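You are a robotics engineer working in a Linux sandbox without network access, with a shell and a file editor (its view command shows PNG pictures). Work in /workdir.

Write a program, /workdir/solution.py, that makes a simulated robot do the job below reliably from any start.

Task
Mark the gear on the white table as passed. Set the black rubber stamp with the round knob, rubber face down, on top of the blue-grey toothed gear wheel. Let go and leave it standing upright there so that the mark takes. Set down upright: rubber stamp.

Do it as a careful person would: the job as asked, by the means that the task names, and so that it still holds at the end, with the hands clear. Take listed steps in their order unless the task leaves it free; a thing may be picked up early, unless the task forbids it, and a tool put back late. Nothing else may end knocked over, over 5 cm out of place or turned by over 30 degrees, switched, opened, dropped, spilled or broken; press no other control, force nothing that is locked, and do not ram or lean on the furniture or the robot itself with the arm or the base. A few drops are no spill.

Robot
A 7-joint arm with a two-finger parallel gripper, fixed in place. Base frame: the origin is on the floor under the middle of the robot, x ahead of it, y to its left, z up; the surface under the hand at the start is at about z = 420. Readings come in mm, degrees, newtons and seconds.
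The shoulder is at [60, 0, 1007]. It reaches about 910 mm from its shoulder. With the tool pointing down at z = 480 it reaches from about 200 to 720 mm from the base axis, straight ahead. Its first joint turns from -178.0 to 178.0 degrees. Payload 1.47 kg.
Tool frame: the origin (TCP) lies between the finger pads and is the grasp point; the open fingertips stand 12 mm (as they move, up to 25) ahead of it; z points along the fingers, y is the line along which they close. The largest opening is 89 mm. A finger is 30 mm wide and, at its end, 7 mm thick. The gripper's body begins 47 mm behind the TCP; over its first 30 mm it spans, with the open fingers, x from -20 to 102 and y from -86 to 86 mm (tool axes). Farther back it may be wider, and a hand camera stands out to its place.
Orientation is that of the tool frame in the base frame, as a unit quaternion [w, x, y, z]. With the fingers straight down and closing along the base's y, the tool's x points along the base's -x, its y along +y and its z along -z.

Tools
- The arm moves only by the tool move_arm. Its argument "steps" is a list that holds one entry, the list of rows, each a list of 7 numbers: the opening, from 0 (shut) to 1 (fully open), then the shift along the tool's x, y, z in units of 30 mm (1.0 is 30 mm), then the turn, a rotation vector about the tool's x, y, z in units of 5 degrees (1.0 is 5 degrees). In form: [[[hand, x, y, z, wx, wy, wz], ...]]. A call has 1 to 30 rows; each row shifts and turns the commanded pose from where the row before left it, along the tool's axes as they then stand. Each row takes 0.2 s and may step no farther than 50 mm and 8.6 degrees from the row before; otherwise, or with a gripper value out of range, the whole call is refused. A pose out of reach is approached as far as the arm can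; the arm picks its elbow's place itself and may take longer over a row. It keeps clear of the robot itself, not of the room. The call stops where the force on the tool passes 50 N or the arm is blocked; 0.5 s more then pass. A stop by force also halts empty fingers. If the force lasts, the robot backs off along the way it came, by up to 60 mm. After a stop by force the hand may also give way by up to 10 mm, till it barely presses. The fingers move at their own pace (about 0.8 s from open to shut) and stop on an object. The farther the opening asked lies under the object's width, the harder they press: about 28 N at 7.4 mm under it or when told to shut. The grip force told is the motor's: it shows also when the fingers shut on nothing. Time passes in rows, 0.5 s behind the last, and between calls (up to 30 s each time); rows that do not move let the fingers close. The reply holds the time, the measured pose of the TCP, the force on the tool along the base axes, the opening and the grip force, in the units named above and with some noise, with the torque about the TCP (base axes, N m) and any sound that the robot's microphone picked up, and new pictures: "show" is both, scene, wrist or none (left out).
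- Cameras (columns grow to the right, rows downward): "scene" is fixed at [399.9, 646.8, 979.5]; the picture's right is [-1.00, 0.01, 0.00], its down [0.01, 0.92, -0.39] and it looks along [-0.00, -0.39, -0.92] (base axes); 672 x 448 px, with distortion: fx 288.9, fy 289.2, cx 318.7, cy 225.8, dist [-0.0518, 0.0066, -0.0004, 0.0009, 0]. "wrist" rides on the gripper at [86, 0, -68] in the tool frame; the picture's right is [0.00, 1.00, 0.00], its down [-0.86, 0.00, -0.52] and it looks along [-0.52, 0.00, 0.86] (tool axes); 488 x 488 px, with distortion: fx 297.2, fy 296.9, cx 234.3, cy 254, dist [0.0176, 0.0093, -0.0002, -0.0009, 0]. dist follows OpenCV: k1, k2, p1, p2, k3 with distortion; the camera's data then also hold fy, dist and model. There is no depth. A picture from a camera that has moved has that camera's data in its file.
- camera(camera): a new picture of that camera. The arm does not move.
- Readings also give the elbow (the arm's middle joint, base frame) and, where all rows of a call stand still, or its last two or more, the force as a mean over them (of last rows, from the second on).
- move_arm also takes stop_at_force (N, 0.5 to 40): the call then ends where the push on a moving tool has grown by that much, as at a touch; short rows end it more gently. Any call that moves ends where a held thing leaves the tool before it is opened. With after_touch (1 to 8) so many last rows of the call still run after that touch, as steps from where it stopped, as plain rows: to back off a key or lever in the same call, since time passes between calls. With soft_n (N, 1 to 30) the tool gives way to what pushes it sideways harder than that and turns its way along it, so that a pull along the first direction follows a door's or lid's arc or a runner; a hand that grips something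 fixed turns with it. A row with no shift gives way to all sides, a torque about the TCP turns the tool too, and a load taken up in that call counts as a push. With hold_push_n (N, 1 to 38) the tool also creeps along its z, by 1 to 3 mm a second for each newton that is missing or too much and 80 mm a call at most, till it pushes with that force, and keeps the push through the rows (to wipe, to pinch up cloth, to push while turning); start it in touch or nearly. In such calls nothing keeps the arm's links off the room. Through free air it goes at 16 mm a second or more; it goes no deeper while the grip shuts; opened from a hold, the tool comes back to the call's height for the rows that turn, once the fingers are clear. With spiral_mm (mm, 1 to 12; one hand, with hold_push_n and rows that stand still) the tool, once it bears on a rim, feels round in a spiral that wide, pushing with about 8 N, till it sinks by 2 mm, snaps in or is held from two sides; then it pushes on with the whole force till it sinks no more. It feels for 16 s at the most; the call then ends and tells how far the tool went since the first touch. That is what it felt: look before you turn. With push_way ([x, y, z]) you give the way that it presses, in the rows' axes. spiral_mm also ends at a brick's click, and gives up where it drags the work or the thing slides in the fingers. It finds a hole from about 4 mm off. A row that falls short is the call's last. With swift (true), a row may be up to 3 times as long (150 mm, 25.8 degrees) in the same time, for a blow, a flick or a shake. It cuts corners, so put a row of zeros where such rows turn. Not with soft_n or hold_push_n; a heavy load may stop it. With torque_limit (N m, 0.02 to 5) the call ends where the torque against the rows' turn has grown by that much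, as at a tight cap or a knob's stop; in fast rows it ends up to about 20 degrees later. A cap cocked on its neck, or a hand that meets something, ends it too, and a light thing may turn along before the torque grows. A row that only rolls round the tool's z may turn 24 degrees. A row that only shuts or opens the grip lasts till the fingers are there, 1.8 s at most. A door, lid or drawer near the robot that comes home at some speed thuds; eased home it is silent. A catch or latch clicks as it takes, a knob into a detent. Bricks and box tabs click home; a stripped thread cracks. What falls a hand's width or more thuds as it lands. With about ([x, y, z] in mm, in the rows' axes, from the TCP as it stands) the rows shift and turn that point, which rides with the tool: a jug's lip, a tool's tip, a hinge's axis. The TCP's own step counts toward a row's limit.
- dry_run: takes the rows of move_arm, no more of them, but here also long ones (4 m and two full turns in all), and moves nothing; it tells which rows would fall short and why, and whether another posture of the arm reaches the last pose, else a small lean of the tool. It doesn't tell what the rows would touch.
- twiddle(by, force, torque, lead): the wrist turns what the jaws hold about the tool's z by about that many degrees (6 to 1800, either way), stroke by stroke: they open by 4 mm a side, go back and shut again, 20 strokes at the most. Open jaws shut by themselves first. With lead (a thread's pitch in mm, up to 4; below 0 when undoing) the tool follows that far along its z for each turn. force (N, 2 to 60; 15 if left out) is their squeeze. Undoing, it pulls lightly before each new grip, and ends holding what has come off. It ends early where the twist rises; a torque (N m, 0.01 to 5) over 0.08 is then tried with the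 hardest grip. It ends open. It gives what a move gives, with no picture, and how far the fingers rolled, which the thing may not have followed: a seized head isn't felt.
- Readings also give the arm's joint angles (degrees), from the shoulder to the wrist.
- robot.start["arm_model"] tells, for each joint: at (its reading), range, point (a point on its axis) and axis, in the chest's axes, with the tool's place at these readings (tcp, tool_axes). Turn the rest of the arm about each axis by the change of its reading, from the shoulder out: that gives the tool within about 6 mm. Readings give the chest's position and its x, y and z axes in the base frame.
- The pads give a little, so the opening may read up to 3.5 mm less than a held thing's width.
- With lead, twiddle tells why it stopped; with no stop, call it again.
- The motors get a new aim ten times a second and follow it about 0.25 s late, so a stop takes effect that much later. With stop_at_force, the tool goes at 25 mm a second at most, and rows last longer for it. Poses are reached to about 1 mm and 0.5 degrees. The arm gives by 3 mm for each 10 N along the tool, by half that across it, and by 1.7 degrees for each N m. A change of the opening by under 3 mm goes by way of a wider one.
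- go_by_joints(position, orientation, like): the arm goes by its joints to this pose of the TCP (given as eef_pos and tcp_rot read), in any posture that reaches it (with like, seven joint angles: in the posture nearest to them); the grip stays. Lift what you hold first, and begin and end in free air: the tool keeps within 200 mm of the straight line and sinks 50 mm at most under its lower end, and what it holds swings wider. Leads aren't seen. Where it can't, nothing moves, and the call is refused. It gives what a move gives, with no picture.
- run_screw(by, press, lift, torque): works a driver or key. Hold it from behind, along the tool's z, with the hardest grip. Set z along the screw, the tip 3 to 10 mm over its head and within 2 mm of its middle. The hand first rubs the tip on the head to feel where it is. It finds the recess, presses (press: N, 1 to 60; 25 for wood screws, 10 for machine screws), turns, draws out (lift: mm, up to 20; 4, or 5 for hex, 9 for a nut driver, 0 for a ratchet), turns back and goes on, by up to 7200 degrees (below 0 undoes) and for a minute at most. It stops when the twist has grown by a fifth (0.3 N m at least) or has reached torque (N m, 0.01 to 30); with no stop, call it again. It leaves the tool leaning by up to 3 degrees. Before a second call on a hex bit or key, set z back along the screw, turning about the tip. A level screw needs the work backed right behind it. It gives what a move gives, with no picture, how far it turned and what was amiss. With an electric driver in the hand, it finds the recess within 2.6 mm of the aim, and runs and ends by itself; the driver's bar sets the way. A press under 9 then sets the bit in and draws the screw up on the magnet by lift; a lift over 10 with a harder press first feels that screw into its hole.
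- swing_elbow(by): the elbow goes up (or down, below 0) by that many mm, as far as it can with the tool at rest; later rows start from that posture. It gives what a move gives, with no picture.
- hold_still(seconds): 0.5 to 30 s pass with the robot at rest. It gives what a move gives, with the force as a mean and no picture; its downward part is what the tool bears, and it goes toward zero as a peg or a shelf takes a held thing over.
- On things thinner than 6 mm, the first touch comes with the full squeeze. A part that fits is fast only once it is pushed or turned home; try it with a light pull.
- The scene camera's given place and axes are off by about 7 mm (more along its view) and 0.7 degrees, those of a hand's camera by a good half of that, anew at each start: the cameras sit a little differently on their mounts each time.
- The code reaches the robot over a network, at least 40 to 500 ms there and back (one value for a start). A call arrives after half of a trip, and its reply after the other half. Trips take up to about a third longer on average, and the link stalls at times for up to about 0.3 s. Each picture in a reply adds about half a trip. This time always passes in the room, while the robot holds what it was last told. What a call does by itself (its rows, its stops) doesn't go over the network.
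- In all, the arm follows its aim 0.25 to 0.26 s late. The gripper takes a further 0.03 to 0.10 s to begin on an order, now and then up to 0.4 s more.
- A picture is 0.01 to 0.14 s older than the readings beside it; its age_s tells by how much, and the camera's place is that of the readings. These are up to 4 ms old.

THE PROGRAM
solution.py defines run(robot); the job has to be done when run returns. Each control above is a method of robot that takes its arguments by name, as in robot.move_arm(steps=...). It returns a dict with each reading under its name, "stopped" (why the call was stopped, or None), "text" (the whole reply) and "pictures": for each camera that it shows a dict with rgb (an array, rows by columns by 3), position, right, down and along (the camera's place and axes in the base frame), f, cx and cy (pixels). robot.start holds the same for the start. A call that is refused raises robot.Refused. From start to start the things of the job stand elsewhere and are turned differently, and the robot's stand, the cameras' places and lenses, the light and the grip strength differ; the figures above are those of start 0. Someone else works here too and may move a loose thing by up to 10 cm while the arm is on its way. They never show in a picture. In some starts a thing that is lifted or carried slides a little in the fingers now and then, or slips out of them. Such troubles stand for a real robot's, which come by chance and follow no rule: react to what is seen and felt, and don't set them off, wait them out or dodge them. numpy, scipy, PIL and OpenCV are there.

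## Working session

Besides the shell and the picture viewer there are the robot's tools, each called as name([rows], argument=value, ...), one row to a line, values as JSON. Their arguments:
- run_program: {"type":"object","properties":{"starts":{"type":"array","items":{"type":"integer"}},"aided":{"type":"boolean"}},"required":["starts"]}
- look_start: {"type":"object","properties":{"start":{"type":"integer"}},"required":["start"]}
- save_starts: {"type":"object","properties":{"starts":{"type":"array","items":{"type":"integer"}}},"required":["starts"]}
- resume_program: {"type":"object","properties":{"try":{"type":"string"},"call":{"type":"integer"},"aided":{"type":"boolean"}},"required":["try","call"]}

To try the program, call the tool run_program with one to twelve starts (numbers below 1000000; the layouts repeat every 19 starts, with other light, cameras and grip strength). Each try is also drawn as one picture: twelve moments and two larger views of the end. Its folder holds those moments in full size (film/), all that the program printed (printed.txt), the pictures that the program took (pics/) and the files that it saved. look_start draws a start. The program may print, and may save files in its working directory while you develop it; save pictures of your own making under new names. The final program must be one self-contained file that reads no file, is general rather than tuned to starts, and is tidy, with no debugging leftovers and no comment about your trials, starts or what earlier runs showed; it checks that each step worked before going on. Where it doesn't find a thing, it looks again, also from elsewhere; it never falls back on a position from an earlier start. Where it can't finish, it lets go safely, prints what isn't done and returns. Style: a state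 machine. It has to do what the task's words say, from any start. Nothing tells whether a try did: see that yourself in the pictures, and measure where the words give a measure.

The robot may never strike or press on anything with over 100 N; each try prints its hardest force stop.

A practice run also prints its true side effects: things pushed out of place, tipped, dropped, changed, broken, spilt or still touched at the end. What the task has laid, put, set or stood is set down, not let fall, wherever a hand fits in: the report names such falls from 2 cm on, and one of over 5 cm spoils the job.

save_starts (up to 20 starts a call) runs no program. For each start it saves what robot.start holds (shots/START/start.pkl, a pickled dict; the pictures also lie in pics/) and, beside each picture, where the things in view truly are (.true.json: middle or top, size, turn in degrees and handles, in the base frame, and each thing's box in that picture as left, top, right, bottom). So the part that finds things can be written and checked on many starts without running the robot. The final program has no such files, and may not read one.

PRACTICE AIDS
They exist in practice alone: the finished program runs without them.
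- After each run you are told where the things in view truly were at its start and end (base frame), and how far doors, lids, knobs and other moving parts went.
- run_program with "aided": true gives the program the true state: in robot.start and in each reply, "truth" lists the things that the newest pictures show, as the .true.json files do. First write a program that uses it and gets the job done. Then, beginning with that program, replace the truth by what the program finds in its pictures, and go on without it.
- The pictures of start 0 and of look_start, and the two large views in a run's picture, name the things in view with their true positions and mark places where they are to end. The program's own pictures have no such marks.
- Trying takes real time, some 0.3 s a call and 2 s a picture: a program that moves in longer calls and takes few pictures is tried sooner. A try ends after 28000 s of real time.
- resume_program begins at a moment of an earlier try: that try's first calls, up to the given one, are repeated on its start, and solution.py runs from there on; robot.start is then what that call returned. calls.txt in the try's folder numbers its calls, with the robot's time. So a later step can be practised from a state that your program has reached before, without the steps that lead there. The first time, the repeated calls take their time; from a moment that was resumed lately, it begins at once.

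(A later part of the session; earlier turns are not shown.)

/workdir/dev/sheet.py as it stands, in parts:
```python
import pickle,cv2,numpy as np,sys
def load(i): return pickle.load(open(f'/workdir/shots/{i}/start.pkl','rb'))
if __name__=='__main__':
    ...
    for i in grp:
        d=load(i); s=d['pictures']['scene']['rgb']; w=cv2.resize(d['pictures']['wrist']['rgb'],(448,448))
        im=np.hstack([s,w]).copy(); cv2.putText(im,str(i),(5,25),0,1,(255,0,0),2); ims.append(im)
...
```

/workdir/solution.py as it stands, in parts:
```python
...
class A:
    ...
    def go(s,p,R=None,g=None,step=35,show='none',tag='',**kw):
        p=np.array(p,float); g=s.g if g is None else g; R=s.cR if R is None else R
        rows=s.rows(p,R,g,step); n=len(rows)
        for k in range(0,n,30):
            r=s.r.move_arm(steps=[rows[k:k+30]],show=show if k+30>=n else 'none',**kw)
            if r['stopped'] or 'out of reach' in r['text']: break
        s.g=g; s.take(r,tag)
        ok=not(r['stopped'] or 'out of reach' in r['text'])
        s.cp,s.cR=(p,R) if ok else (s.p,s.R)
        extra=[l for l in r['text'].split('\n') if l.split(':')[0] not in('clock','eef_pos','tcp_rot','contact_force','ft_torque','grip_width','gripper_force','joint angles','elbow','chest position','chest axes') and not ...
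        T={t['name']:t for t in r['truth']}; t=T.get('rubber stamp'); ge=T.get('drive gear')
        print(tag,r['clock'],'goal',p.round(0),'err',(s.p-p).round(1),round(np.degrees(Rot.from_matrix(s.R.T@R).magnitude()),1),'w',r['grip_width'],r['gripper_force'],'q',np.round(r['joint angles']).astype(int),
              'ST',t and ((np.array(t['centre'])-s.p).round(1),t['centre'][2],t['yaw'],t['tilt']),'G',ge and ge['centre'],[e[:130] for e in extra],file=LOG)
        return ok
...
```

run_program(starts=[0,2,3,4,6,7,8,9,10,11,12,16], aided=true)

```text
start 0: the program ran to its end; ended at 42 s after 20 calls; force stops 0; side effects: none; picture: runs/004_start0/film.png
truly, at the start (base frame, mm): rubber stamp middle [570.0, 151.0, 459.0], turned 155.0 degrees; drive gear middle [204.0, 651.0, 433.0], turned 159.0 degrees; ink pad middle [637.0, 467.0, 428.0], turned 45.0 degrees
truly, at the end (base frame, mm): rubber stamp middle [206.0, 650.0, 485.0], turned -160.0 degrees; drive gear middle [204.0, 651.0, 433.0], turned 159.0 degrees
lost stopped in row 14: the held thing left the tool; the commanded pose is now the measured one 13.8
placed 1

start 2: the program ran to its end; ended at 27 s after 11 calls; force stops 0; side effects: none; picture: runs/004_start2/film.png
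truly, at the start (base frame, mm): rubber stamp middle [506.0, 295.0, 459.0], turned 74.0 degrees; drive gear middle [148.0, 514.0, 433.0], turned -15.0 degrees; ink pad middle [519.0, 490.0, 428.0], turned 45.0 degrees
truly, at the end (base frame, mm): rubber stamp middle [147.0, 511.0, 485.0], turned 118.0 degrees; drive gear middle [148.0, 514.0, 433.0], turned -15.0 degrees; ink pad middle [519.0, 490.0, 428.0], turned 45.0 degrees
placed 0

start 3: the program ran to its end; ended at 27 s after 11 calls; force stops 0; side effects: none; picture: runs/004_start3/film.png
truly, at the start (base frame, mm): rubber stamp middle [433.0, 594.0, 459.0], turned 33.0 degrees; drive gear middle [266.0, 496.0, 433.0], turned 85.0 degrees
truly, at the end (base frame, mm): rubber stamp middle [266.0, 495.0, 485.0], turned 40.0 degrees; drive gear middle [266.0, 496.0, 433.0], turned 85.0 degrees; ink pad middle [550.0, 510.0, 428.0], turned 45.0 degrees
placed 0

start 4: the program ran to its end; ended at 26 s after 11 calls; force stops 0; side effects: none; picture: runs/004_start4/film.png
truly, at the start (base frame, mm): rubber stamp middle [455.0, 292.0, 459.0], turned 28.0 degrees; drive gear middle [400.0, 486.0, 433.0], turned 18.0 degrees; ink pad middle [688.0, 302.0, 428.0], turned 45.0 degrees
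truly, at the end (base frame, mm): rubber stamp middle [399.0, 488.0, 485.0], turned 44.0 degrees; drive gear middle [400.0, 486.0, 433.0], turned 18.0 degrees; empty crate middle [361.0, 460.0, 200.0], turned 45.0 degrees; ink pad middle [688.0, 302.0, 428.0], turned 45.0 degrees
placed 0

start 6: the program ran to its end; ended at 26 s after 11 calls; force stops 0; side effects: none; picture: runs/004_start6/film.png
truly, at the start (base frame, mm): rubber stamp middle [427.0, 71.0, 459.0], turned -129.0 degrees; drive gear middle [481.0, 484.0, 433.0], turned 79.0 degrees
truly, at the end (base frame, mm): rubber stamp middle [481.0, 484.0, 485.0], turned -92.0 degrees; drive gear middle [481.0, 484.0, 433.0], turned 79.0 degrees
placed 0

start 7: the program ran to its end; ended at 27 s after 11 calls; force stops 0; side effects: none; picture: runs/004_start7/film.png
truly, at the start (base frame, mm): rubber stamp middle [274.0, 263.0, 459.0], turned 21.0 degrees; drive gear middle [173.0, 530.0, 433.0], turned -88.0 degrees
truly, at the end (base frame, mm): rubber stamp middle [174.0, 531.0, 485.0], turned 53.0 degrees; drive gear middle [173.0, 530.0, 433.0], turned -88.0 degrees; empty crate middle [325.0, 495.0, 200.0], turned 45.0 degrees
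placed 0

start 8: the program ran to its end; ended at 36 s after 19 calls; force stops 0; side effects: none; picture: runs/004_start8/film.png
truly, at the start (base frame, mm): rubber stamp middle [530.0, -26.0, 459.0], turned -49.0 degrees; drive gear middle [441.0, 321.0, 433.0], turned 87.0 degrees
truly, at the end (base frame, mm): rubber stamp middle [442.0, 319.0, 485.0], turned -3.0 degrees; drive gear middle [441.0, 321.0, 433.0], turned 87.0 degrees; ink pad middle [715.0, 275.0, 428.0], turned 45.0 degrees; empty crate middle [361.0, 460.0, 200.0], turned 45.0 degrees; empty crate middle [587.0, 233.0, 200.0], turned 45.0 degrees
lost stopped in row 3: the held thing left the tool; the commanded pose is now the measured one 12.3
placed 1

start 9: the program ran to its end; ended at 21 s after 11 calls; force stops 0; side effects: none; picture: runs/004_start9/film.png
truly, at the start (base frame, mm): rubber stamp middle [475.0, 336.0, 459.0], turned 123.0 degrees; drive gear middle [463.0, 519.0, 433.0], turned 1.0 degrees
truly, at the end (base frame, mm): rubber stamp middle [463.0, 519.0, 485.0], turned 136.0 degrees; drive gear middle [463.0, 519.0, 433.0], turned 1.0 degrees; ink pad middle [716.0, 404.0, 428.0], turned 45.0 degrees; empty crate middle [361.0, 318.0, 200.0], turned 45.0 degrees
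placed 0

start 10: the program ran to its end; ended at 28 s after 11 calls; force stops 0; side effects: none; picture: runs/004_start10/film.png
truly, at the start (base frame, mm): rubber stamp middle [375.0, -9.0, 459.0], turned -125.0 degrees; drive gear middle [565.0, 149.0, 433.0], turned 60.0 degrees; ink pad middle [700.0, 34.0, 428.0], turned 0.0 degrees
truly, at the end (base frame, mm): rubber stamp middle [564.0, 149.0, 485.0], turned -109.0 degrees; drive gear middle [565.0, 149.0, 433.0], turned 60.0 degrees; ink pad middle [700.0, 34.0, 428.0], turned 0.0 degrees
placed 0

start 11: the program ran to its end; ended at 26 s after 11 calls; force stops 0; side effects: none; picture: runs/004_start11/film.png
truly, at the start (base frame, mm): rubber stamp middle [384.0, 235.0, 459.0], turned -66.0 degrees; drive gear middle [268.0, 548.0, 433.0], turned 157.0 degrees
truly, at the end (base frame, mm): rubber stamp middle [269.0, 548.0, 485.0], turned -34.0 degrees; drive gear middle [268.0, 548.0, 433.0], turned 157.0 degrees; ink pad middle [476.0, 447.0, 428.0], turned 45.0 degrees
placed 0

start 12: the program ran to its end; ended at 23 s after 11 calls; force stops 0; side effects: none; picture: runs/004_start12/film.png
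truly, at the start (base frame, mm): rubber stamp middle [549.0, 186.0, 459.0], turned -28.0 degrees; drive gear middle [373.0, 280.0, 433.0], turned -74.0 degrees
truly, at the end (base frame, mm): rubber stamp middle [373.0, 280.0, 485.0], turned -10.0 degrees; drive gear middle [373.0, 280.0, 433.0], turned -74.0 degrees; ink pad middle [613.0, 377.0, 428.0], turned 45.0 degrees
placed 0

start 16: the program ran to its end; ended at 30 s after 12 calls; force stops 0; side effects: none; picture: runs/004_start16/film.png
truly, at the start (base frame, mm): rubber stamp middle [713.0, 154.0, 459.0], turned -75.0 degrees; drive gear middle [284.0, 366.0, 433.0], turned -87.0 degrees; ink pad middle [742.0, 319.0, 428.0], turned 45.0 degrees
truly, at the end (base frame, mm): rubber stamp middle [282.0, 365.0, 485.0], turned -29.0 degrees; drive gear middle [284.0, 366.0, 433.0], turned -87.0 degrees
placed 0
```

```bash
cd /workdir; for s in 0 8 16 3 7 ; do echo == $s; sed -e 's/array//g; s/  */ /g' runs/004_start$s/trace.txt | cut -c1-230; done; grep -h "reach" runs/004*/trace.txt | cut -c1-300
```

```text
== 0
stamp 4.8 goal [570. 151. 620.] err [1.6 0.2 0.7] 0.2 w 89.1 0.2 q [ 38 52 -18 110 44 19 -30] ST (([ -1.6, -0.2, -161.7]), 459.0, 155.0, 0) G [204.0, 651.0, 433.0] []
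stamp 6.1 goal [570. 151. 534.] err [-1.1 1.7 2.6] 0.1 w 89.1 0.1 q [ 32 65 -11 102 46 12 -32] ST (([ 1.1, -1.7, -77.6]), 459.0, 155.0, 0) G [204.0, 651.0, 433.0] []
at 7.4 goal [570. 151. 482.] err [ 0.8 -0.2 2.8] 0.1 w 89.1 0.0 q [ 31 74 -10 93 48 11 -33] ST (([ -0.8, 0.2, -25.8]), 459.0, 155.0, 0) G [204.0, 651.0, 433.0] []
close 8.9 goal [570. 151. 482.] err [ 0.4 -0.2 2.9] 0.0 w 30.9 27.8 q [ 31 74 -10 94 48 11 -34] ST (([ -0.4, 0.2, -25.9]), 459.0, 155.0, 0) G [204.0, 651.0, 433.0] ['mean force: [0.04, 0.12, 0.29]']
lift 10.4 goal [570. 151. 527.] err [-0.3 -0.7 0.7] 0.1 w 30.9 27.5 q [ 32 66 -11 100 47 12 -33] ST (([ 0.3, -0.3, -25.7]), 502.0, 155.0, 0) G [204.0, 651.0, 433.0] []
carry 13.8 goal [191. 608. 527.] err [ 321.5 -292.5 1.5] 41.2 w 0.0 23.2 q [ 50 68 -12 96 42 15 -26] ST (([ 30. , -57.6, -69.5]), 459.0, 153.0, 0) G [204.0, 651.0, 433.0] ['stopped in row 14: the held thing left the tool; the comm
open 15.4 goal [512. 316. 528.] err [ 1.5 -1.7 -0.6] 0.4 w 89.0 0.0 q [ 50 68 -12 96 42 14 -26] ST (([ 28.5, -55.9, -68.9]), 459.0, 153.0, 0) G [204.0, 651.0, 433.0] ['mean force: [0.06, -0.13, -0.03]']
up 16.8 goal [512. 316. 620.] err [ 0.8 -0.6 -1. ] 0.4 w 89.0 0.0 q [ 54 54 -17 106 38 20 -23] ST (([ 29.2, -57. , -160. ]), 459.0, 153.0, 0) G [204.0, 651.0, 433.0] []
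stamp 18.8 goal [542. 258. 620.] err [ 0.1 -0.2 -3.2] 0.3 w 89.0 0.0 q [ 49 54 -18 107 42 20 -26] ST (([-1.000e-01, 2.000e-01, -1.578e+02]), 459.0, 153.0, 0) G [204.0, 651.0, 433.0] []
stamp 20.8 goal [542. 258. 534.] err [ 3.8 -1.1 -1.8] 0.3 w 89.0 0.0 q [ 44 67 -12 97 43 14 -28] ST (([ -3.8, 1.1, -73.2]), 459.0, 153.0, 0) G [204.0, 651.0, 433.0] []
at 22.3 goal [542. 258. 482.] err [ 1.3 -1.6 -0.6] 0.3 w 89.0 0.1 q [ 42 76 -10 90 42 12 -27] ST (([ -1.3, 1.6, -22.4]), 459.0, 153.0, 0) G [204.0, 651.0, 433.0] []
close 23.8 goal [542. 258. 482.] err [ 1.3 -1.4 -0.4] 0.3 w 31.1 27.5 q [ 42 76 -10 90 42 12 -27] ST (([ -0.3, -0.6, -22.6]), 459.0, 153.0, 0) G [204.0, 651.0, 433.0] ['mean force: [-0.05, 0.32, 0.15]']
lift 25.3 goal [542. 258. 527.] err [ 0.6 -1.5 -0.1] 0.3 w 31.1 28.1 q [ 44 68 -12 97 44 14 -28] ST (([ -0.6, -0.5, -21.9]), 505.0, 153.0, 0) G [204.0, 651.0, 433.0] []
carry 33.5 goal [191. 608. 527.] err [ 0.2 -3.5 -2.7] 0.2 w 31.1 27.7 q [ 89 76 -13 78 28 24 -11] ST (([ -0.7, -0.6, -23.3]), 501.0, -160.0, 1) G [204.0, 651.0, 433.0] []
over 35.0 goal [204. 651. 527.] err [ 0. -3.9 -2. ] 0.2 w 31.1 27.3 q [ 87 84 -15 60 25 33 -6] ST (([ 0. , -0.1, -23. ]), 502.0, -160.0, 1) G [204.0, 651.0, 433.0] []
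lower 38.0 goal [204. 651. 498.] err [ 2.6 -0.9 10.6] 0.2 w 31.1 28.2 q [ 86 89 -15 54 24 34 -6] ST (([ -0.6, -0.1, -22.6]), 486.0, -160.0, 1) G [204.0, 651.0, 433.0] ["stopped in row 11: the force on the tool changed by as much a
open 39.4 goal [207. 650. 509.] err [-0.2 -0.1 -0.3] 0.0 w 88.6 0.0 q [ 86 89 -15 54 24 34 -5] ST (([ -0.4, 0. , -23.3]), 485.0, -160.0, 0) G [204.0, 651.0, 433.0] ['mean force: [-0.27, 0.05, -0.05]']
clear 40.9 goal [207. 650. 560.] err [-0.5 -2. 0.3] 0.1 w 88.6 0.0 q [ 88 78 -15 66 24 34 -7] ST (([ -0.1, 1.9, -75.3]), 485.0, -160.0, 0) G [204.0, 651.0, 433.0] []
check 42.1 goal [192. 602. 560.] err [-1.5 -1.3 0.4] 0.2 w 88.6 0.1 q [ 90 69 -12 84 26 24 -10] ST (([ 15.9, 48.9, -75.4]), 485.0, -160.0, 0) G [204.0, 651.0, 433.0] []
== 8
stamp 5.2 goal [530. -26. 620.] err [-0.4 -0.3 -0.7] 0.3 w 88.8 0.1 q [ -4 44 1 123 -3 13 2] ST (([ 0.4, 0.3, -160.3]), 459.0, -49.0, 0) G [441.0, 321.0, 433.0] []
stamp 6.6 goal [530. -26. 534.] err [-0.9 -0.1 -0.6] 0.4 w 88.8 0.0 q [ -4 59 0 114 -3 6 3] ST (([ 0.9, 0.1, -74.4]), 459.0, -49.0, 0) G [441.0, 321.0, 433.0] []
at 8.1 goal [530. -26. 482.] err [ 0.7 0.3 -0.8] 0.4 w 88.8 0.1 q [ -4 69 0 107 -3 4 3] ST (([ -0.7, -0.3, -22.2]), 459.0, -49.0, 0) G [441.0, 321.0, 433.0] []
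close 9.7 goal [530. -26. 482.] err [ 0.8 0. -0.7] 0.4 w 30.4 28.2 q [ -4 69 0 107 -3 4 3] ST (([ -0.8, 0. , -22.3]), 459.0, -49.0, 0) G [441.0, 321.0, 433.0] ['mean force: [0.12, 0.16, 0.22]']
lift 11.2 goal [530. -26. 527.] err [ 0. 0.4 -0.8] 0.4 w 30.8 0.0 q [ -4 61 0 113 -3 6 3] ST (([ 4. , 0.6, -63.2]), 463.0, -55.0, 6) G [441.0, 321.0, 433.0] []
carry 12.3 goal [405. 295. 527.] err [ 125.1 -298.3 -0.9] 36.9 w 0.0 22.8 q [ -1 60 0 114 -4 6 3] ST (([ 4.3, -18.2, -67.1]), 459.0, -37.0, 0) G [441.0, 321.0, 433.0] ['stopped in row 3: the held thing left the tool; the commanded
open 14.0 goal [530. -4. 526.] err [ 0. -2.6 -0.2] 0.3 w 88.8 0.0 q [ -1 61 0 113 -3 6 3] ST (([ 4.3, -15.6, -66.9]), 459.0, -37.0, 0) G [441.0, 321.0, 433.0] ['mean force: [0.13, -0.07, -0.14]']
up 15.4 goal [530. -4. 620.] err [-0.7 -2.3 0.5] 0.3 w 88.8 0.1 q [ -2 44 1 123 -3 13 3] ST (([ 5. , -15.9, -161.5]), 459.0, -37.0, 0) G [441.0, 321.0, 433.0] []
stamp 16.3 goal [534. -22. 620.] err [-0.5 -2.7 -0.2] 0.2 w 88.8 0.0 q [ -4 44 1 122 -3 14 2] ST (([ 0.5, 2.7, -160.8]), 459.0, -37.0, 0) G [441.0, 321.0, 433.0] []
stamp 17.8 goal [534. -22. 534.] err [ 0.6 -2. -0.3] 0.3 w 88.8 0.1 q [ -4 60 0 113 -3 7 2] ST (([ -0.6, 2. , -74.7]), 459.0, -37.0, 0) G [441.0, 321.0, 433.0] []
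at 19.1 goal [534. -22. 482.] err [ 0.7 -2.5 0.5] 0.3 w 88.8 0.0 q [ -3 69 0 106 -3 5 2] ST (([ -0.7, 2.5, -23.5]), 459.0, -37.0, 0) G [441.0, 321.0, 433.0] []
close 20.5 goal [534. -22. 482.] err [ 0.2 -2.3 0. ] 0.3 w 31.2 28.3 q [ -3 69 0 106 -3 5 2] ST (([ -0.2, 0.3, -23. ]), 459.0, -37.0, 0) G [441.0, 321.0, 433.0] ['mean force: [-0.11, 0.03, 0.31]']
lift 21.9 goal [534. -22. 527.] err [-1.7 -2.5 0.6] 0.3 w 31.2 27.1 q [ -4 60 0 113 -3 7 2] ST (([ -0.3, 0.5, -22.6]), 505.0, -37.0, 0) G [441.0, 321.0, 433.0] []
carry 27.4 goal [405. 295. 527.] err [ 0.9 -1.9 -1. ] 0.4 w 30.6 27.9 q [ 39 60 0 117 -7 3 10] ST (([ -0.5, 0.4, -23. ]), 503.0, -3.0, 1) G [441.0, 321.0, 433.0] []
over 28.7 goal [441. 321. 527.] err [ 0.6 -2. -1.2] 0.5 w 30.6 27.6 q [ 38 62 1 107 -7 10 10] ST (([ -0.6, 0. , -23.8]), 502.0, -3.0, 1) G [441.0, 321.0, 433.0] []
lower 31.6 goal [441. 321. 498.] err [ 1.4 -2.1 11. ] 0.6 w 30.6 28.0 q [ 38 66 1 105 -7 10 10] ST (([ -0.4, 0.1, -24. ]), 485.0, -3.0, 1) G [441.0, 321.0, 433.0] ["stopped in row 11: the force on the tool changed by as much as wa
open 33.0 goal [442. 319. 509.] err [ 0.1 -0.1 0. ] 0.1 w 88.8 0.0 q [ 38 66 1 105 -7 10 10] ST (([ -0.5, 0.2, -24. ]), 485.0, -3.0, 0) G [441.0, 321.0, 433.0] ['mean force: [-0.06, 0.15, -0.15]']
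clear 34.3 goal [442. 319. 560.] err [-0.7 -1.2 -0.4] 0.3 w 88.8 0.1 q [ 38 56 2 111 -7 12 9] ST (([ 0.3, 1.3, -74.6]), 485.0, -3.0, 0) G [441.0, 321.0, 433.0] []
check 35.5 goal [402. 289. 560.] err [-0.3 0.1 0.9] 0.3 w 88.8 0.0 q [ 39 53 0 122 -7 5 10] ST (([ 40.3, 29.4, -75.9]), 485.0, -3.0, 0) G [441.0, 321.0, 433.0] []
== 16
stamp 5.0 goal [713. 154. 620.] err [ 0.8 -0.4 -0.1] 0.2 w 88.6 0.0 q [17 64 -4 86 10 13 -6] ST (([ -0.8, 0.4, -160.9]), 459.0, -75.0, 0) G [284.0, 366.0, 433.0] []
stamp 6.5 goal [713. 154. 534.] err [ 0.3 -0.2 0.3] 0.2 w 88.6 0.1 q [16 78 -3 74 10 11 -5] ST (([ -0.3, 0.2, -75.3]), 459.0, -75.0, 0) G [284.0, 366.0, 433.0] []
at 7.8 goal [713. 154. 482.] err [ 1.5 -1.1 1.2] 0.2 w 88.6 0.1 q [16 89 -3 62 9 12 -4] ST (([ -1.5, 1.1, -24.2]), 459.0, -75.0, 0) G [284.0, 366.0, 433.0] []
close 9.5 goal [713. 154. 482.] err [ 1.3 -0.9 1.3] 0.2 w 31.0 27.9 q [16 89 -3 62 9 11 -4] ST (([ -1.3, -0.1, -24.3]), 459.0, -75.0, 0) G [284.0, 366.0, 433.0] ['mean force: [0.01, 0.03, 0.0]']
lift 10.9 goal [713. 154. 527.] err [-1.3 0.2 -0.3] 0.2 w 31.0 27.6 q [16 80 -3 73 9 10 -5] ST (([ -0.7, -0.2, -23.7]), 503.0, -75.0, 0) G [284.0, 366.0, 433.0] []
carry 20.9 goal [256. 330. 527.] err [0.3 0.4 0.9] 0.5 w 30.7 27.3 q [ 85 69 -25 135 -23 -41 47] ST (([ -0.7, -0.8, -23.9]), 504.0, -29.0, 1) G [284.0, 366.0, 433.0] []
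over 22.2 goal [284. 366. 527.] err [-0.2 0.5 0.7] 0.4 w 30.7 27.5 q [ 80 68 -23 128 -28 -34 48] ST (([ -0.8, -0.5, -23.7]), 504.0, -29.0, 1) G [284.0, 366.0, 433.0] []
lower 25.3 goal [284. 366. 498.] err [-0.6 0.4 11.4] 0.4 w 30.7 28.3 q [ 80 71 -23 125 -27 -35 49] ST (([ -0.4, -1.4, -24.4]), 485.0, -29.0, 1) G [284.0, 366.0, 433.0] ["stopped in row 12: the force on the tool changed by as much 
open 26.8 goal [283. 366. 509.] err [ 0. -0.1 -0.6] 0.1 w 89.2 0.0 q [ 80 72 -23 125 -27 -35 49] ST (([ -1.4, -1.3, -23.8]), 485.0, -29.0, 0) G [284.0, 366.0, 433.0] ['mean force: [-0.14, -0.26, 0.06]']
clear 28.2 goal [283. 366. 560.] err [0. 1.4 0.4] 0.2 w 89.2 0.1 q [ 80 61 -24 132 -30 -32 48] ST (([ -1.4, -2.8, -75.4]), 485.0, -29.0, 0) G [284.0, 366.0, 433.0] []
check 29.6 goal [253. 327. 560.] err [ 2.2 -1.6 -0.9] 0.1 w 89.2 0.0 q [ 86 63 -26 140 -25 -41 47] ST (([ 27.1, 39.7, -74.1]), 485.0, -29.0, 0) G [284.0, 366.0, 433.0] []
== 3
stamp 4.8 goal [433. 594. 620.] err [ 0.8 -0.7 0.6] 0.1 w 88.7 0.0 q [ 52 68 6 77 -19 17 17] ST (([ -0.8, 0.7, -161.6]), 459.0, 33.0, 0) G [266.0, 496.0, 433.0] []
stamp 7.2 goal [433. 594. 534.] err [1.8 0.8 1.4] 0.2 w 88.7 0.1 q [ 54 84 5 62 -19 16 16] ST (([ -1.8, -0.8, -76.4]), 459.0, 33.0, 0) G [266.0, 496.0, 433.0] []
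at 8.9 goal [433. 594. 482.] err [ 0.8 0.4 -0.1] 0.2 w 88.7 0.2 q [ 54 97 6 46 -18 19 14] ST (([ -0.8, -0.4, -22.9]), 459.0, 33.0, 0) G [266.0, 496.0, 433.0] []
close 11.6 goal [433. 594. 482.] err [2.1 1.2 0.7] 0.2 w 31.2 27.8 q [ 54 97 6 46 -18 19 14] ST (([ -1.1, -1.2, -23.7]), 459.0, 32.0, 0) G [266.0, 496.0, 433.0] ['mean force: [-0.2, 0.16, 0.37]']
lift 13.2 goal [433. 594. 527.] err [ 0.4 -0.1 0.2] 0.2 w 31.2 27.3 q [ 54 86 5 61 -18 16 16] ST (([ -1.4, -1.9, -24.2]), 503.0, 32.0, 0) G [266.0, 496.0, 433.0] []
carry 17.1 goal [245. 456. 527.] err [0.6 1.4 0. ] 0.2 w 31.2 28.4 q [ 77 66 -11 118 -15 -23 28] ST (([ -1.3, -1.7, -24. ]), 503.0, 40.0, 0) G [266.0, 496.0, 433.0] []
over 18.7 goal [266. 496. 527.] err [ 0.3 -0.1 0.2] 0.2 w 31.2 28.2 q [ 73 67 -8 109 -17 -16 27] ST (([ -1.3, -1.9, -24.2]), 503.0, 40.0, 0) G [266.0, 496.0, 433.0] []
lower 22.0 goal [266. 496. 498.] err [ 0.7 1. 10.8] 0.2 w 31.2 28.2 q [ 73 71 -8 106 -17 -16 27] ST (([ -0.7, -2. , -23.8]), 485.0, 40.0, 0) G [266.0, 496.0, 433.0] ["stopped in row 12: the force on the tool changed by as much as 
open 23.6 goal [267. 497. 509.] err [0.1 0. 0. ] 0.0 w 88.7 0.0 q [ 73 71 -8 106 -17 -16 27] ST (([ -0.8, -2. , -23.8]), 485.0, 40.0, 0) G [266.0, 496.0, 433.0] ['mean force: [0.11, 0.09, -0.18]']
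clear 25.2 goal [267. 497. 560.] err [-0.6 -0.6 -0.2] 0.0 w 88.7 0.0 q [ 73 61 -8 114 -18 -14 26] ST (([ -0.1, -1.4, -74.8]), 485.0, 40.0, 0) G [266.0, 496.0, 433.0] []
check 26.6 goal [243. 453. 560.] err [-0.3 -0.2 0.7] 0.1 w 88.7 0.1 q [ 77 59 -11 124 -15 -22 26] ST (([ 23.2, 42.3, -75.7]), 485.0, 40.0, 0) G [266.0, 496.0, 433.0] []
== 7
stamp 4.3 goal [274. 263. 620.] err [ 0.1 -1.2 -0.3] 0.1 w 88.8 0.1 q [ 55 36 4 146 41 -3 -26] ST (([-1.000e-01, 1.200e+00, -1.607e+02]), 459.0, 21.0, 0) G [173.0, 530.0, 433.0] []
stamp 6.0 goal [274. 263. 534.] err [-0.1 -1.8 0.3] 0.3 w 88.8 0.1 q [ 46 56 11 136 36 -15 -27] ST (([ 0.1, 1.8, -75.3]), 459.0, 21.0, 0) G [173.0, 530.0, 433.0] []
at 7.6 goal [274. 263. 482.] err [0.2 0. 0.1] 0.2 w 88.8 0.0 q [ 45 67 11 129 34 -18 -27] ST (([ -0.2, 0. , -23.1]), 459.0, 21.0, 0) G [173.0, 530.0, 433.0] []
close 9.4 goal [274. 263. 482.] err [-0.2 -0.2 0.4] 0.3 w 31.2 27.6 q [ 45 67 11 129 34 -18 -27] ST (([ 0.2, 0.2, -23.4]), 459.0, 22.0, 0) G [173.0, 530.0, 433.0] ['mean force: [-0.05, 0.05, -0.08]']
lift 11.1 goal [274. 263. 527.] err [-0.3 -1.1 -0.2] 0.3 w 31.2 27.8 q [ 46 58 10 136 35 -15 -26] ST (([ 0.3, 0.1, -23.8]), 503.0, 22.0, 1) G [173.0, 530.0, 433.0] []
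carry 15.8 goal [159. 487. 527.] err [-0.4 -0.7 0.1] 0.2 w 31.0 27.5 q [ 91 63 -8 106 33 13 -17] ST (([ 0.4, 0.5, -23.1]), 504.0, 53.0, 1) G [173.0, 530.0, 433.0] []
over 17.5 goal [173. 530. 527.] err [-0.3 0.2 0.8] 0.2 w 31.0 28.0 q [ 91 68 -11 95 30 20 -14] ST (([ 0.3, 0.8, -23.8]), 504.0, 53.0, 1) G [173.0, 530.0, 433.0] []
lower 21.2 goal [173. 530. 498.] err [-0.2 0.9 11. ] 0.2 w 31.0 28.2 q [ 90 71 -10 92 30 20 -14] ST (([ 0.2, 0.1, -24. ]), 485.0, 53.0, 1) G [173.0, 530.0, 433.0] ["stopped in row 12: the force on the tool changed by as much as wa
open 22.8 goal [173. 531. 509.] err [ 0.2 -0.4 -0.1] 0.0 w 88.7 0.2 q [ 90 71 -10 92 30 20 -14] ST (([ 1. , 0.5, -23.9]), 485.0, 53.0, 0) G [173.0, 530.0, 433.0] ['mean force: [0.05, 0.07, -0.17]']
clear 24.6 goal [173. 531. 560.] err [ 0.3 -1.6 0.2] 0.1 w 88.7 0.0 q [ 91 62 -12 99 29 22 -13] ST (([ 0.9, 1.7, -75.2]), 485.0, 53.0, 0) G [173.0, 530.0, 433.0] []
check 26.0 goal [157. 483. 560.] err [-0.5 -0.9 0.5] 0.3 w 88.7 0.1 q [ 91 57 -8 111 31 14 -16] ST (([ 17.2, 48.5, -75.5]), 485.0, 53.0, 0) G [173.0, 530.0, 433.0] []
```

save_starts(starts=[19,20,21,22,23,24,25,26,27,28,29,30,31,32,33,34,35,36,37,38])

```text
shots/19: start.pkl, pics/000_scene.true.json, pics/000_wrist.true.json
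shots/20: start.pkl, pics/000_scene.true.json, pics/000_wrist.true.json
shots/21: start.pkl, pics/000_scene.true.json, pics/000_wrist.true.json
shots/22: start.pkl, pics/000_scene.true.json, pics/000_wrist.true.json
shots/23: start.pkl, pics/000_scene.true.json, pics/000_wrist.true.json
shots/24: start.pkl, pics/000_scene.true.json, pics/000_wrist.true.json
shots/25: start.pkl, pics/000_scene.true.json, pics/000_wrist.true.json
shots/26: start.pkl, pics/000_scene.true.json, pics/000_wrist.true.json
shots/27: start.pkl, pics/000_scene.true.json, pics/000_wrist.true.json
shots/28: start.pkl, pics/000_scene.true.json, pics/000_wrist.true.json
shots/29: start.pkl, pics/000_scene.true.json, pics/000_wrist.true.json
shots/30: start.pkl, pics/000_scene.true.json, pics/000_wrist.true.json
shots/31: start.pkl, pics/000_scene.true.json, pics/000_wrist.true.json
shots/32: start.pkl, pics/000_scene.true.json, pics/000_wrist.true.json
shots/33: start.pkl, pics/000_scene.true.json, pics/000_wrist.true.json
shots/34: start.pkl, pics/000_scene.true.json, pics/000_wrist.true.json
shots/35: start.pkl, pics/000_scene.true.json, pics/000_wrist.true.json
shots/36: start.pkl, pics/000_scene.true.json, pics/000_wrist.true.json
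shots/37: start.pkl, pics/000_scene.true.json, pics/000_wrist.true.json
shots/38: start.pkl, pics/000_scene.true.json, pics/000_wrist.true.json
```

save_starts(starts=[39,40,41,42,43,44,45,46,47,48,49,50,51,52,53,54,55,56,57,58])

```text
shots/39: start.pkl, pics/000_scene.true.json, pics/000_wrist.true.json
shots/40: start.pkl, pics/000_scene.true.json, pics/000_wrist.true.json
shots/41: start.pkl, pics/000_scene.true.json, pics/000_wrist.true.json
shots/42: start.pkl, pics/000_scene.true.json, pics/000_wrist.true.json
shots/43: start.pkl, pics/000_scene.true.json, pics/000_wrist.true.json
shots/44: start.pkl, pics/000_scene.true.json, pics/000_wrist.true.json
shots/45: start.pkl, pics/000_scene.true.json, pics/000_wrist.true.json
shots/46: start.pkl, pics/000_scene.true.json, pics/000_wrist.true.json
shots/47: start.pkl, pics/000_scene.true.json, pics/000_wrist.true.json
shots/48: start.pkl, pics/000_scene.true.json, pics/000_wrist.true.json
shots/49: start.pkl, pics/000_scene.true.json, pics/000_wrist.true.json
shots/50: start.pkl, pics/000_scene.true.json, pics/000_wrist.true.json
shots/51: start.pkl, pics/000_scene.true.json, pics/000_wrist.true.json
shots/52: start.pkl, pics/000_scene.true.json, pics/000_wrist.true.json
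shots/53: start.pkl, pics/000_scene.true.json, pics/000_wrist.true.json
shots/54: start.pkl, pics/000_scene.true.json, pics/000_wrist.true.json
shots/55: start.pkl, pics/000_scene.true.json, pics/000_wrist.true.json
shots/56: start.pkl, pics/000_scene.true.json, pics/000_wrist.true.json
shots/57: start.pkl, pics/000_scene.true.json, pics/000_wrist.true.json
shots/58: start.pkl, pics/000_scene.true.json, pics/000_wrist.true.json
```

```bash
cd /workdir; cat > dev/crops.py <<'E'
import pickle,json,cv2,numpy as np
ims=[]
for i in range(59):
    d=pickle.load(open(f'shots/{i}/start.pkl','rb')); p=d['pictures']['scene']; w=d['pictures']['wrist']
    T={t['name']:t for t in json.load(open(f'shots/{i}/pics/000_scene.true.json'))['things']}
    row=[]
    if i>=19 and i%3==0: print(i,T['rubber stamp']['centre'],T['drive gear']['centre'],d['eef_pos'],p['position'],p.get('model'),p['f'],p['dist'],p['rgb'].shape,w['f'],w['rgb'].shape)
    for n in('rubber stamp','drive gear'):
        b=T[n].get('box')
        if b is None: row.append(np.zeros((110,110,3),np.uint8)); print(i,n,'nobox'); continue
        c=((b[0]+b[2])//2,(b[1]+b[3])//2); h=int(max(b[2]-b[0],b[3]-b[1])*.8)
        row.append(cv2.resize(cv2.getRectSubPix(p['rgb'],(2*h,2*h),c),(110,110),interpolation=cv2.INTER_CUBIC))
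    im=np.hstack(row).copy(); cv2.putText(im,str(i),(2,12),0,.45,(255,0,0),1); ims.append(im)
ims+=[ims[0]*0]*5
cv2.imwrite('dev/m.png',np.vstack([np.hstack(ims[k:k+8]) for k in range(0,64,8)])[:,:,::-1])
E
python3 dev/crops.py
```

```text
21 [506.0, 295.0, 459.0] [148.0, 514.0, 433.0] [247.7, 338.7, 653.3] [217.3 646.4 980.2] radial 300.2 [-0.0518  0.0066 -0.0004  0.0009  0.    ] (448, 672, 3) 297.2 (488, 488, 3)
24 [388.0, 189.0, 459.0] [115.0, 438.0, 433.0] [0.8, 370.5, 714.1] [ 219.5  496.1 1139.8] radial 291.0 [-0.0518  0.0066 -0.0004  0.0009  0.    ] (448, 672, 3) 297.2 (488, 488, 3)
27 [530.0, -26.0, 459.0] [441.0, 321.0, 433.0] [330.1, 322.4, 685.4] [  54.2 -494.5  982.6] radial 369.3 [-0.0518  0.0066 -0.0004  0.0009  0.    ] (448, 672, 3) 297.2 (488, 488, 3)
30 [384.0, 235.0, 459.0] [268.0, 548.0, 433.0] [185.2, 480.0, 728.6] [ 232.2 -488.4 1137. ] radial 298.6 [-0.0518  0.0066 -0.0004  0.0009  0.    ] (448, 672, 3) 297.2 (488, 488, 3)
33 [689.0, 225.0, 459.0] [342.0, 445.0, 433.0] [270.5, 350.4, 675.5] [399.5 497.3 979.3] radial 297.3 [-0.0518  0.0066 -0.0004  0.0009  0.    ] (448, 672, 3) 297.2 (488, 488, 3)
36 [634.0, -24.0, 459.0] [392.0, 554.0, 433.0] [441.4, 156.5, 660.1] [  53.  -645.4 1140.9] radial 349.3 [-0.0518  0.0066 -0.0004  0.0009  0.    ] (448, 672, 3) 297.2 (488, 488, 3)
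39 [417.0, -141.0, 459.0] [674.0, 17.0, 433.0] [421.7, -191.2, 644.1] [ 57.  646.  985.2] radial 330.4 [-0.0518  0.0066 -0.0004  0.0009  0.    ] (448, 672, 3) 297.2 (488, 488, 3)
42 [455.0, 292.0, 459.0] [400.0, 486.0, 433.0] [234.1, 371.6, 666.8] [  49.9 -492.2  984.7] radial 361.9 [-0.0518  0.0066 -0.0004  0.0009  0.    ] (448, 672, 3) 297.2 (488, 488, 3)
45 [274.0, 263.0, 459.0] [173.0, 530.0, 433.0] [162.7, 463.0, 646.8] [ 403.3 -493.7  983. ] radial 337.5 [-0.0518  0.0066 -0.0004  0.0009  0.    ] (448, 672, 3) 297.2 (488, 488, 3)
48 [375.0, -9.0, 459.0] [565.0, 149.0, 433.0] [365.8, -12.3, 647.9] [  53.7 -643.1  984.6] radial 347.1 [-0.0518  0.0066 -0.0004  0.0009  0.    ] (448, 672, 3) 297.2 (488, 488, 3)
51 [318.0, 379.0, 459.0] [297.0, 604.0, 433.0] [150.5, 455.3, 735.4] [ 397.   648.8 1139.6] radial 357.3 [-0.0518  0.0066 -0.0004  0.0009  0.    ] (448, 672, 3) 297.2 (488, 488, 3)
54 [713.0, 154.0, 459.0] [284.0, 366.0, 433.0] [466.1, -47.6, 702.1] [ 221.3 -643.7  981.9] radial 289.4 [-0.0518  0.0066 -0.0004  0.0009  0.    ] (448, 672, 3) 297.2 (488, 488, 3)
57 [570.0, 151.0, 459.0] [204.0, 651.0, 433.0] [196.8, 486.2, 723.5] [ 395.5 -644.8 1142.6] radial 310.2 [-0.0518  0.0066 -0.0004  0.0009  0.    ] (448, 672, 3) 297.2 (488, 488, 3)
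```

View /workdir/dev/m.png

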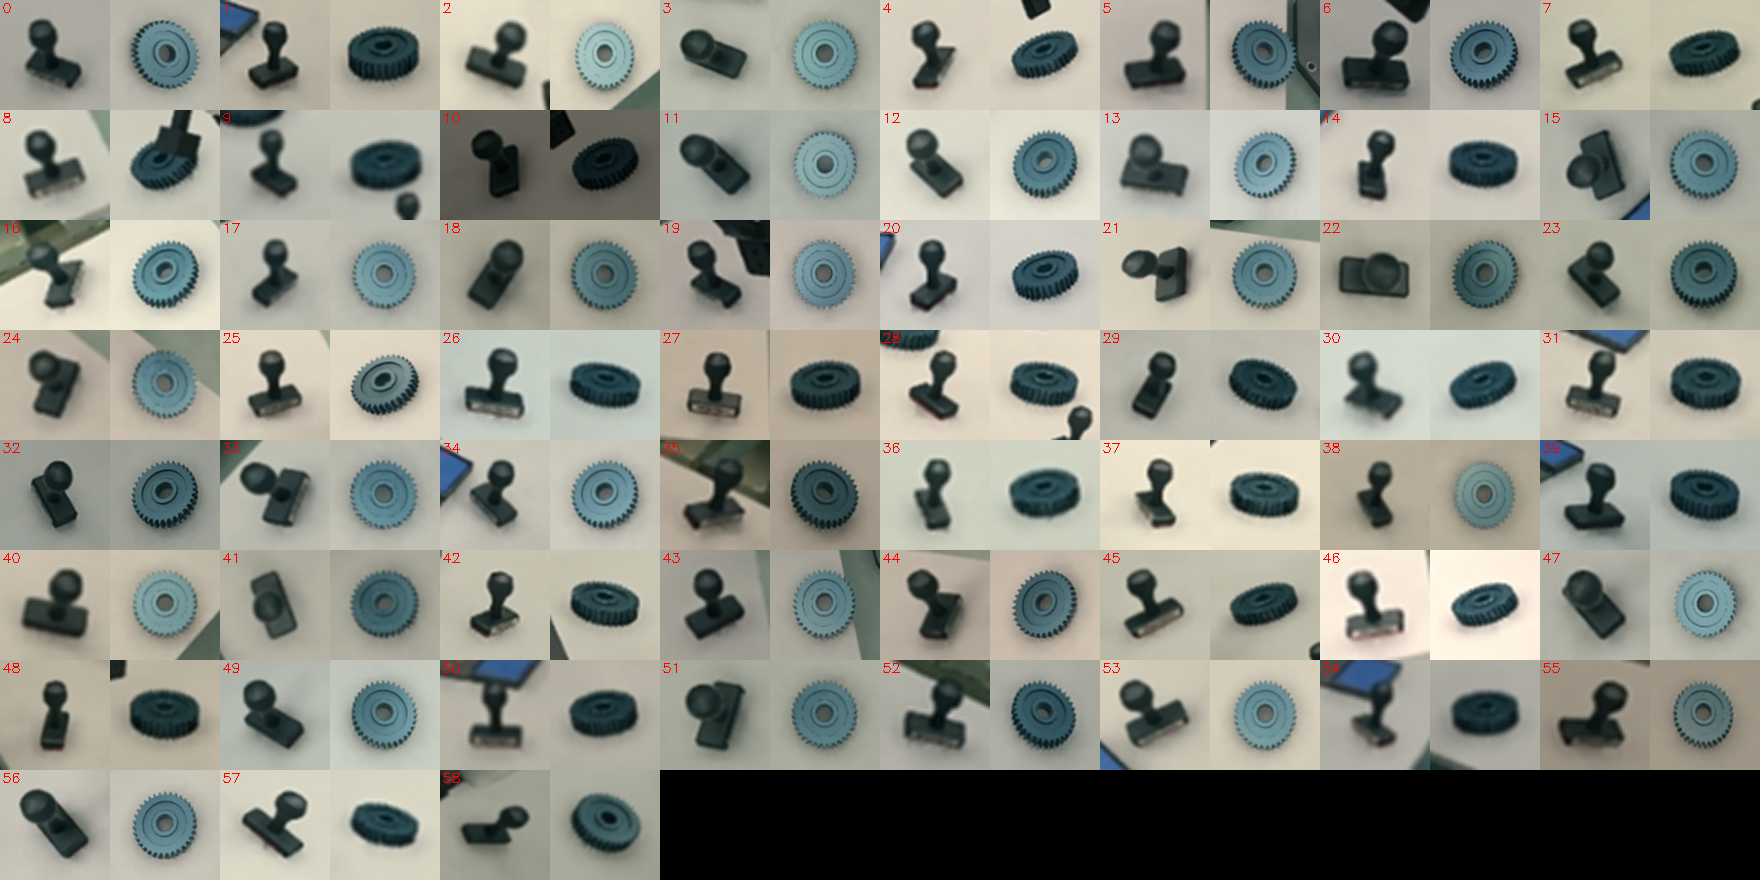

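```bash
cd /workdir; cat > dev/vis0.py <<'E'
import numpy as np, cv2
from scipy.spatial.transform import Rotation as Rot
def rz(a): return Rot.from_euler('z',a,degrees=True).as_matrix()
def lathe(profile,n=32):
    a=np.linspace(0,2*np.pi,n,endpoint=False)
    return np.array([(r*np.cos(t),r*np.sin(t),z) for z,r in profile for t in a])
def slab(layers):
    return np.array([(sx*x,sy*y,z) for z,x,y in layers for sx in(-1,1) for sy in(-1,1)],float)
class Picture:
    def __init__(s,d,shift=(0,0,0)):
        s.rgb=d['rgb']; s.axes=np.array([d['right'],d['down'],d['along']],float); s.pos=np.array(d['position'],float)+shift
        s.f=np.array([d['f'],d.get('fy',d['f'])]); s.c=np.array([d['cx'],d['cy']]); s.dist=np.array(d.get('dist',np.zeros(5)),float)
        s.red=cv2.GaussianBlur(s.rgb[...,0].astype(np.float32),(0,0),.7)
    def project(s,P):
        q=(P-s.pos)@s.axes.T; z=np.maximum(q[...,2],1)
        x,y=np.clip(q[...,0]/z,-2,2),np.clip(q[...,1]/z,-2,2); k1,k2,p1,p2,k3=s.dist; r=x*x+y*y; g=1+r*(k1+r*(k2+r*k3))
        return np.stack([x*g+2*p1*x*y+p2*(r+2*x*x),y*g+p1*(r+2*y*y)+2*p2*x*y],-1)*s.f+s.c
def outline(pic,parts,R,t,sp=3):
    hulls=[]
    for P in parts:
        uv=pic.project(P@R.T+t); i=cv2.convexHull(uv.astype(np.float32),returnPoints=False)[:,0]
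        a=uv[i]; e=np.roll(a,-1,0)-a; L=np.hypot(*e.T)+1e-9
        hulls.append((P[i],a,np.c_[e[:,1],-e[:,0]]/L[:,None],L))
    Ps,Ns=[],[]
    for k,(P,a,n,L) in enumerate(hulls):
        c=np.cumsum(L); s=np.arange(sp/2,c[-1],sp); j=np.searchsorted(c,s); f=(1-(c[j]-s)/L[j])[:,None]; j2=(j+1)%len(L)
        uv=a[j]*(1-f)+a[j2]*f; keep=np.ones(len(s),bool)
        for m,(_,a2,n2,_) in enumerate(hulls):
            if m!=k: keep&=(uv@n2.T-(a2*n2).sum(1)).max(1)>0.3
        Ps.append((P[j]*(1-f)+P[j2]*f)[keep]); Ns.append(n[j][keep])
    return np.vstack(Ps),np.vstack(Ns)
def edges(img,uv,n,w):
    o=np.arange(-w-2,w+2.01,.5); q=(uv[:,None]+n[:,None]*o[None,:,None]).astype(np.float32)
    pr=cv2.remap(img,q[...,0],q[...,1],cv2.INTER_LINEAR,borderMode=cv2.BORDER_REPLICATE)
    g=pr[:,6:-2]-pr[:,2:-6]; oo=o[4:-4]
    k=np.argmax(g*(1-.4*(oo/w)**2),1); k=np.clip(k,1,g.shape[1]-2); i=np.arange(len(k))
    a,b,c=g[i,k-1],g[i,k],g[i,k+1]
    d=oo[k]+.5*np.clip(.5*(a-c)/np.minimum(a-2*b+c,-1e-6),-1,1)
    return d,(pr[i,k]+5)/(pr[i,k+8]+5)
def draw(pic,parts,R,t,z=4,half=100,c=None):
    P,n=outline(pic,parts,R,t); uv=pic.project(P@R.T+t)
    c=(uv.min(0)+uv.max(0))/2 if c is None else c; c=np.round(c)
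    im=cv2.getRectSubPix(pic.rgb,(2*half+1,2*half+1),tuple(c.tolist())); im=(255*(im/255.)**.6).astype(np.uint8)
    im=cv2.resize(im,None,fx=z,fy=z,interpolation=cv2.INTER_CUBIC)
    for q in (uv-c+half+.5)*z-.5: cv2.circle(im,tuple(np.round(q).astype(int).tolist()),1,(255,0,0),-1)
    return im
E
cat > dev/c1.py <<'E'
import sys; sys.path.insert(0,'dev')
from vis0 import *
import pickle
ST=[slab([(0,29,14),(3,29,14)]),slab([(3,31,14),(3,29,16),(15,31,14),(15,29,16),(17,29,14)]),lathe([(17,8),(32,6.5)]),lathe([(32,6.5),(42,9)]),lathe([(42,9),(50,13.5),(60,16),(68,15.5),(74,13),(77,7),(78,0)])]
ims=[]
for run,idx in(('002_start4',[2,3,7,8,9]),('003_start1',[9,10,16])):
    L=pickle.load(open(f'runs/{run}/log.pkl','rb'))
    for i in idx:
        r=L[i]
        if 'wrist' not in r['pictures']: continue
        t=[t for t in r['truth'] if t['name']=='rubber stamp'][0]
        ims.append(draw(Picture(r['pictures']['wrist']),ST,rz(t['yaw']),np.array(t['centre'])-[0,0,39],z=3,half=95))
while len(ims)%3: ims.append(ims[0]*0)
cv2.imwrite('dev/m.png',np.vstack([np.hstack(ims[k:k+3]) for k in range(0,len(ims),3)])[:,:,::-1])
E
python3 dev/c1.py
```

```text
(no output)
```

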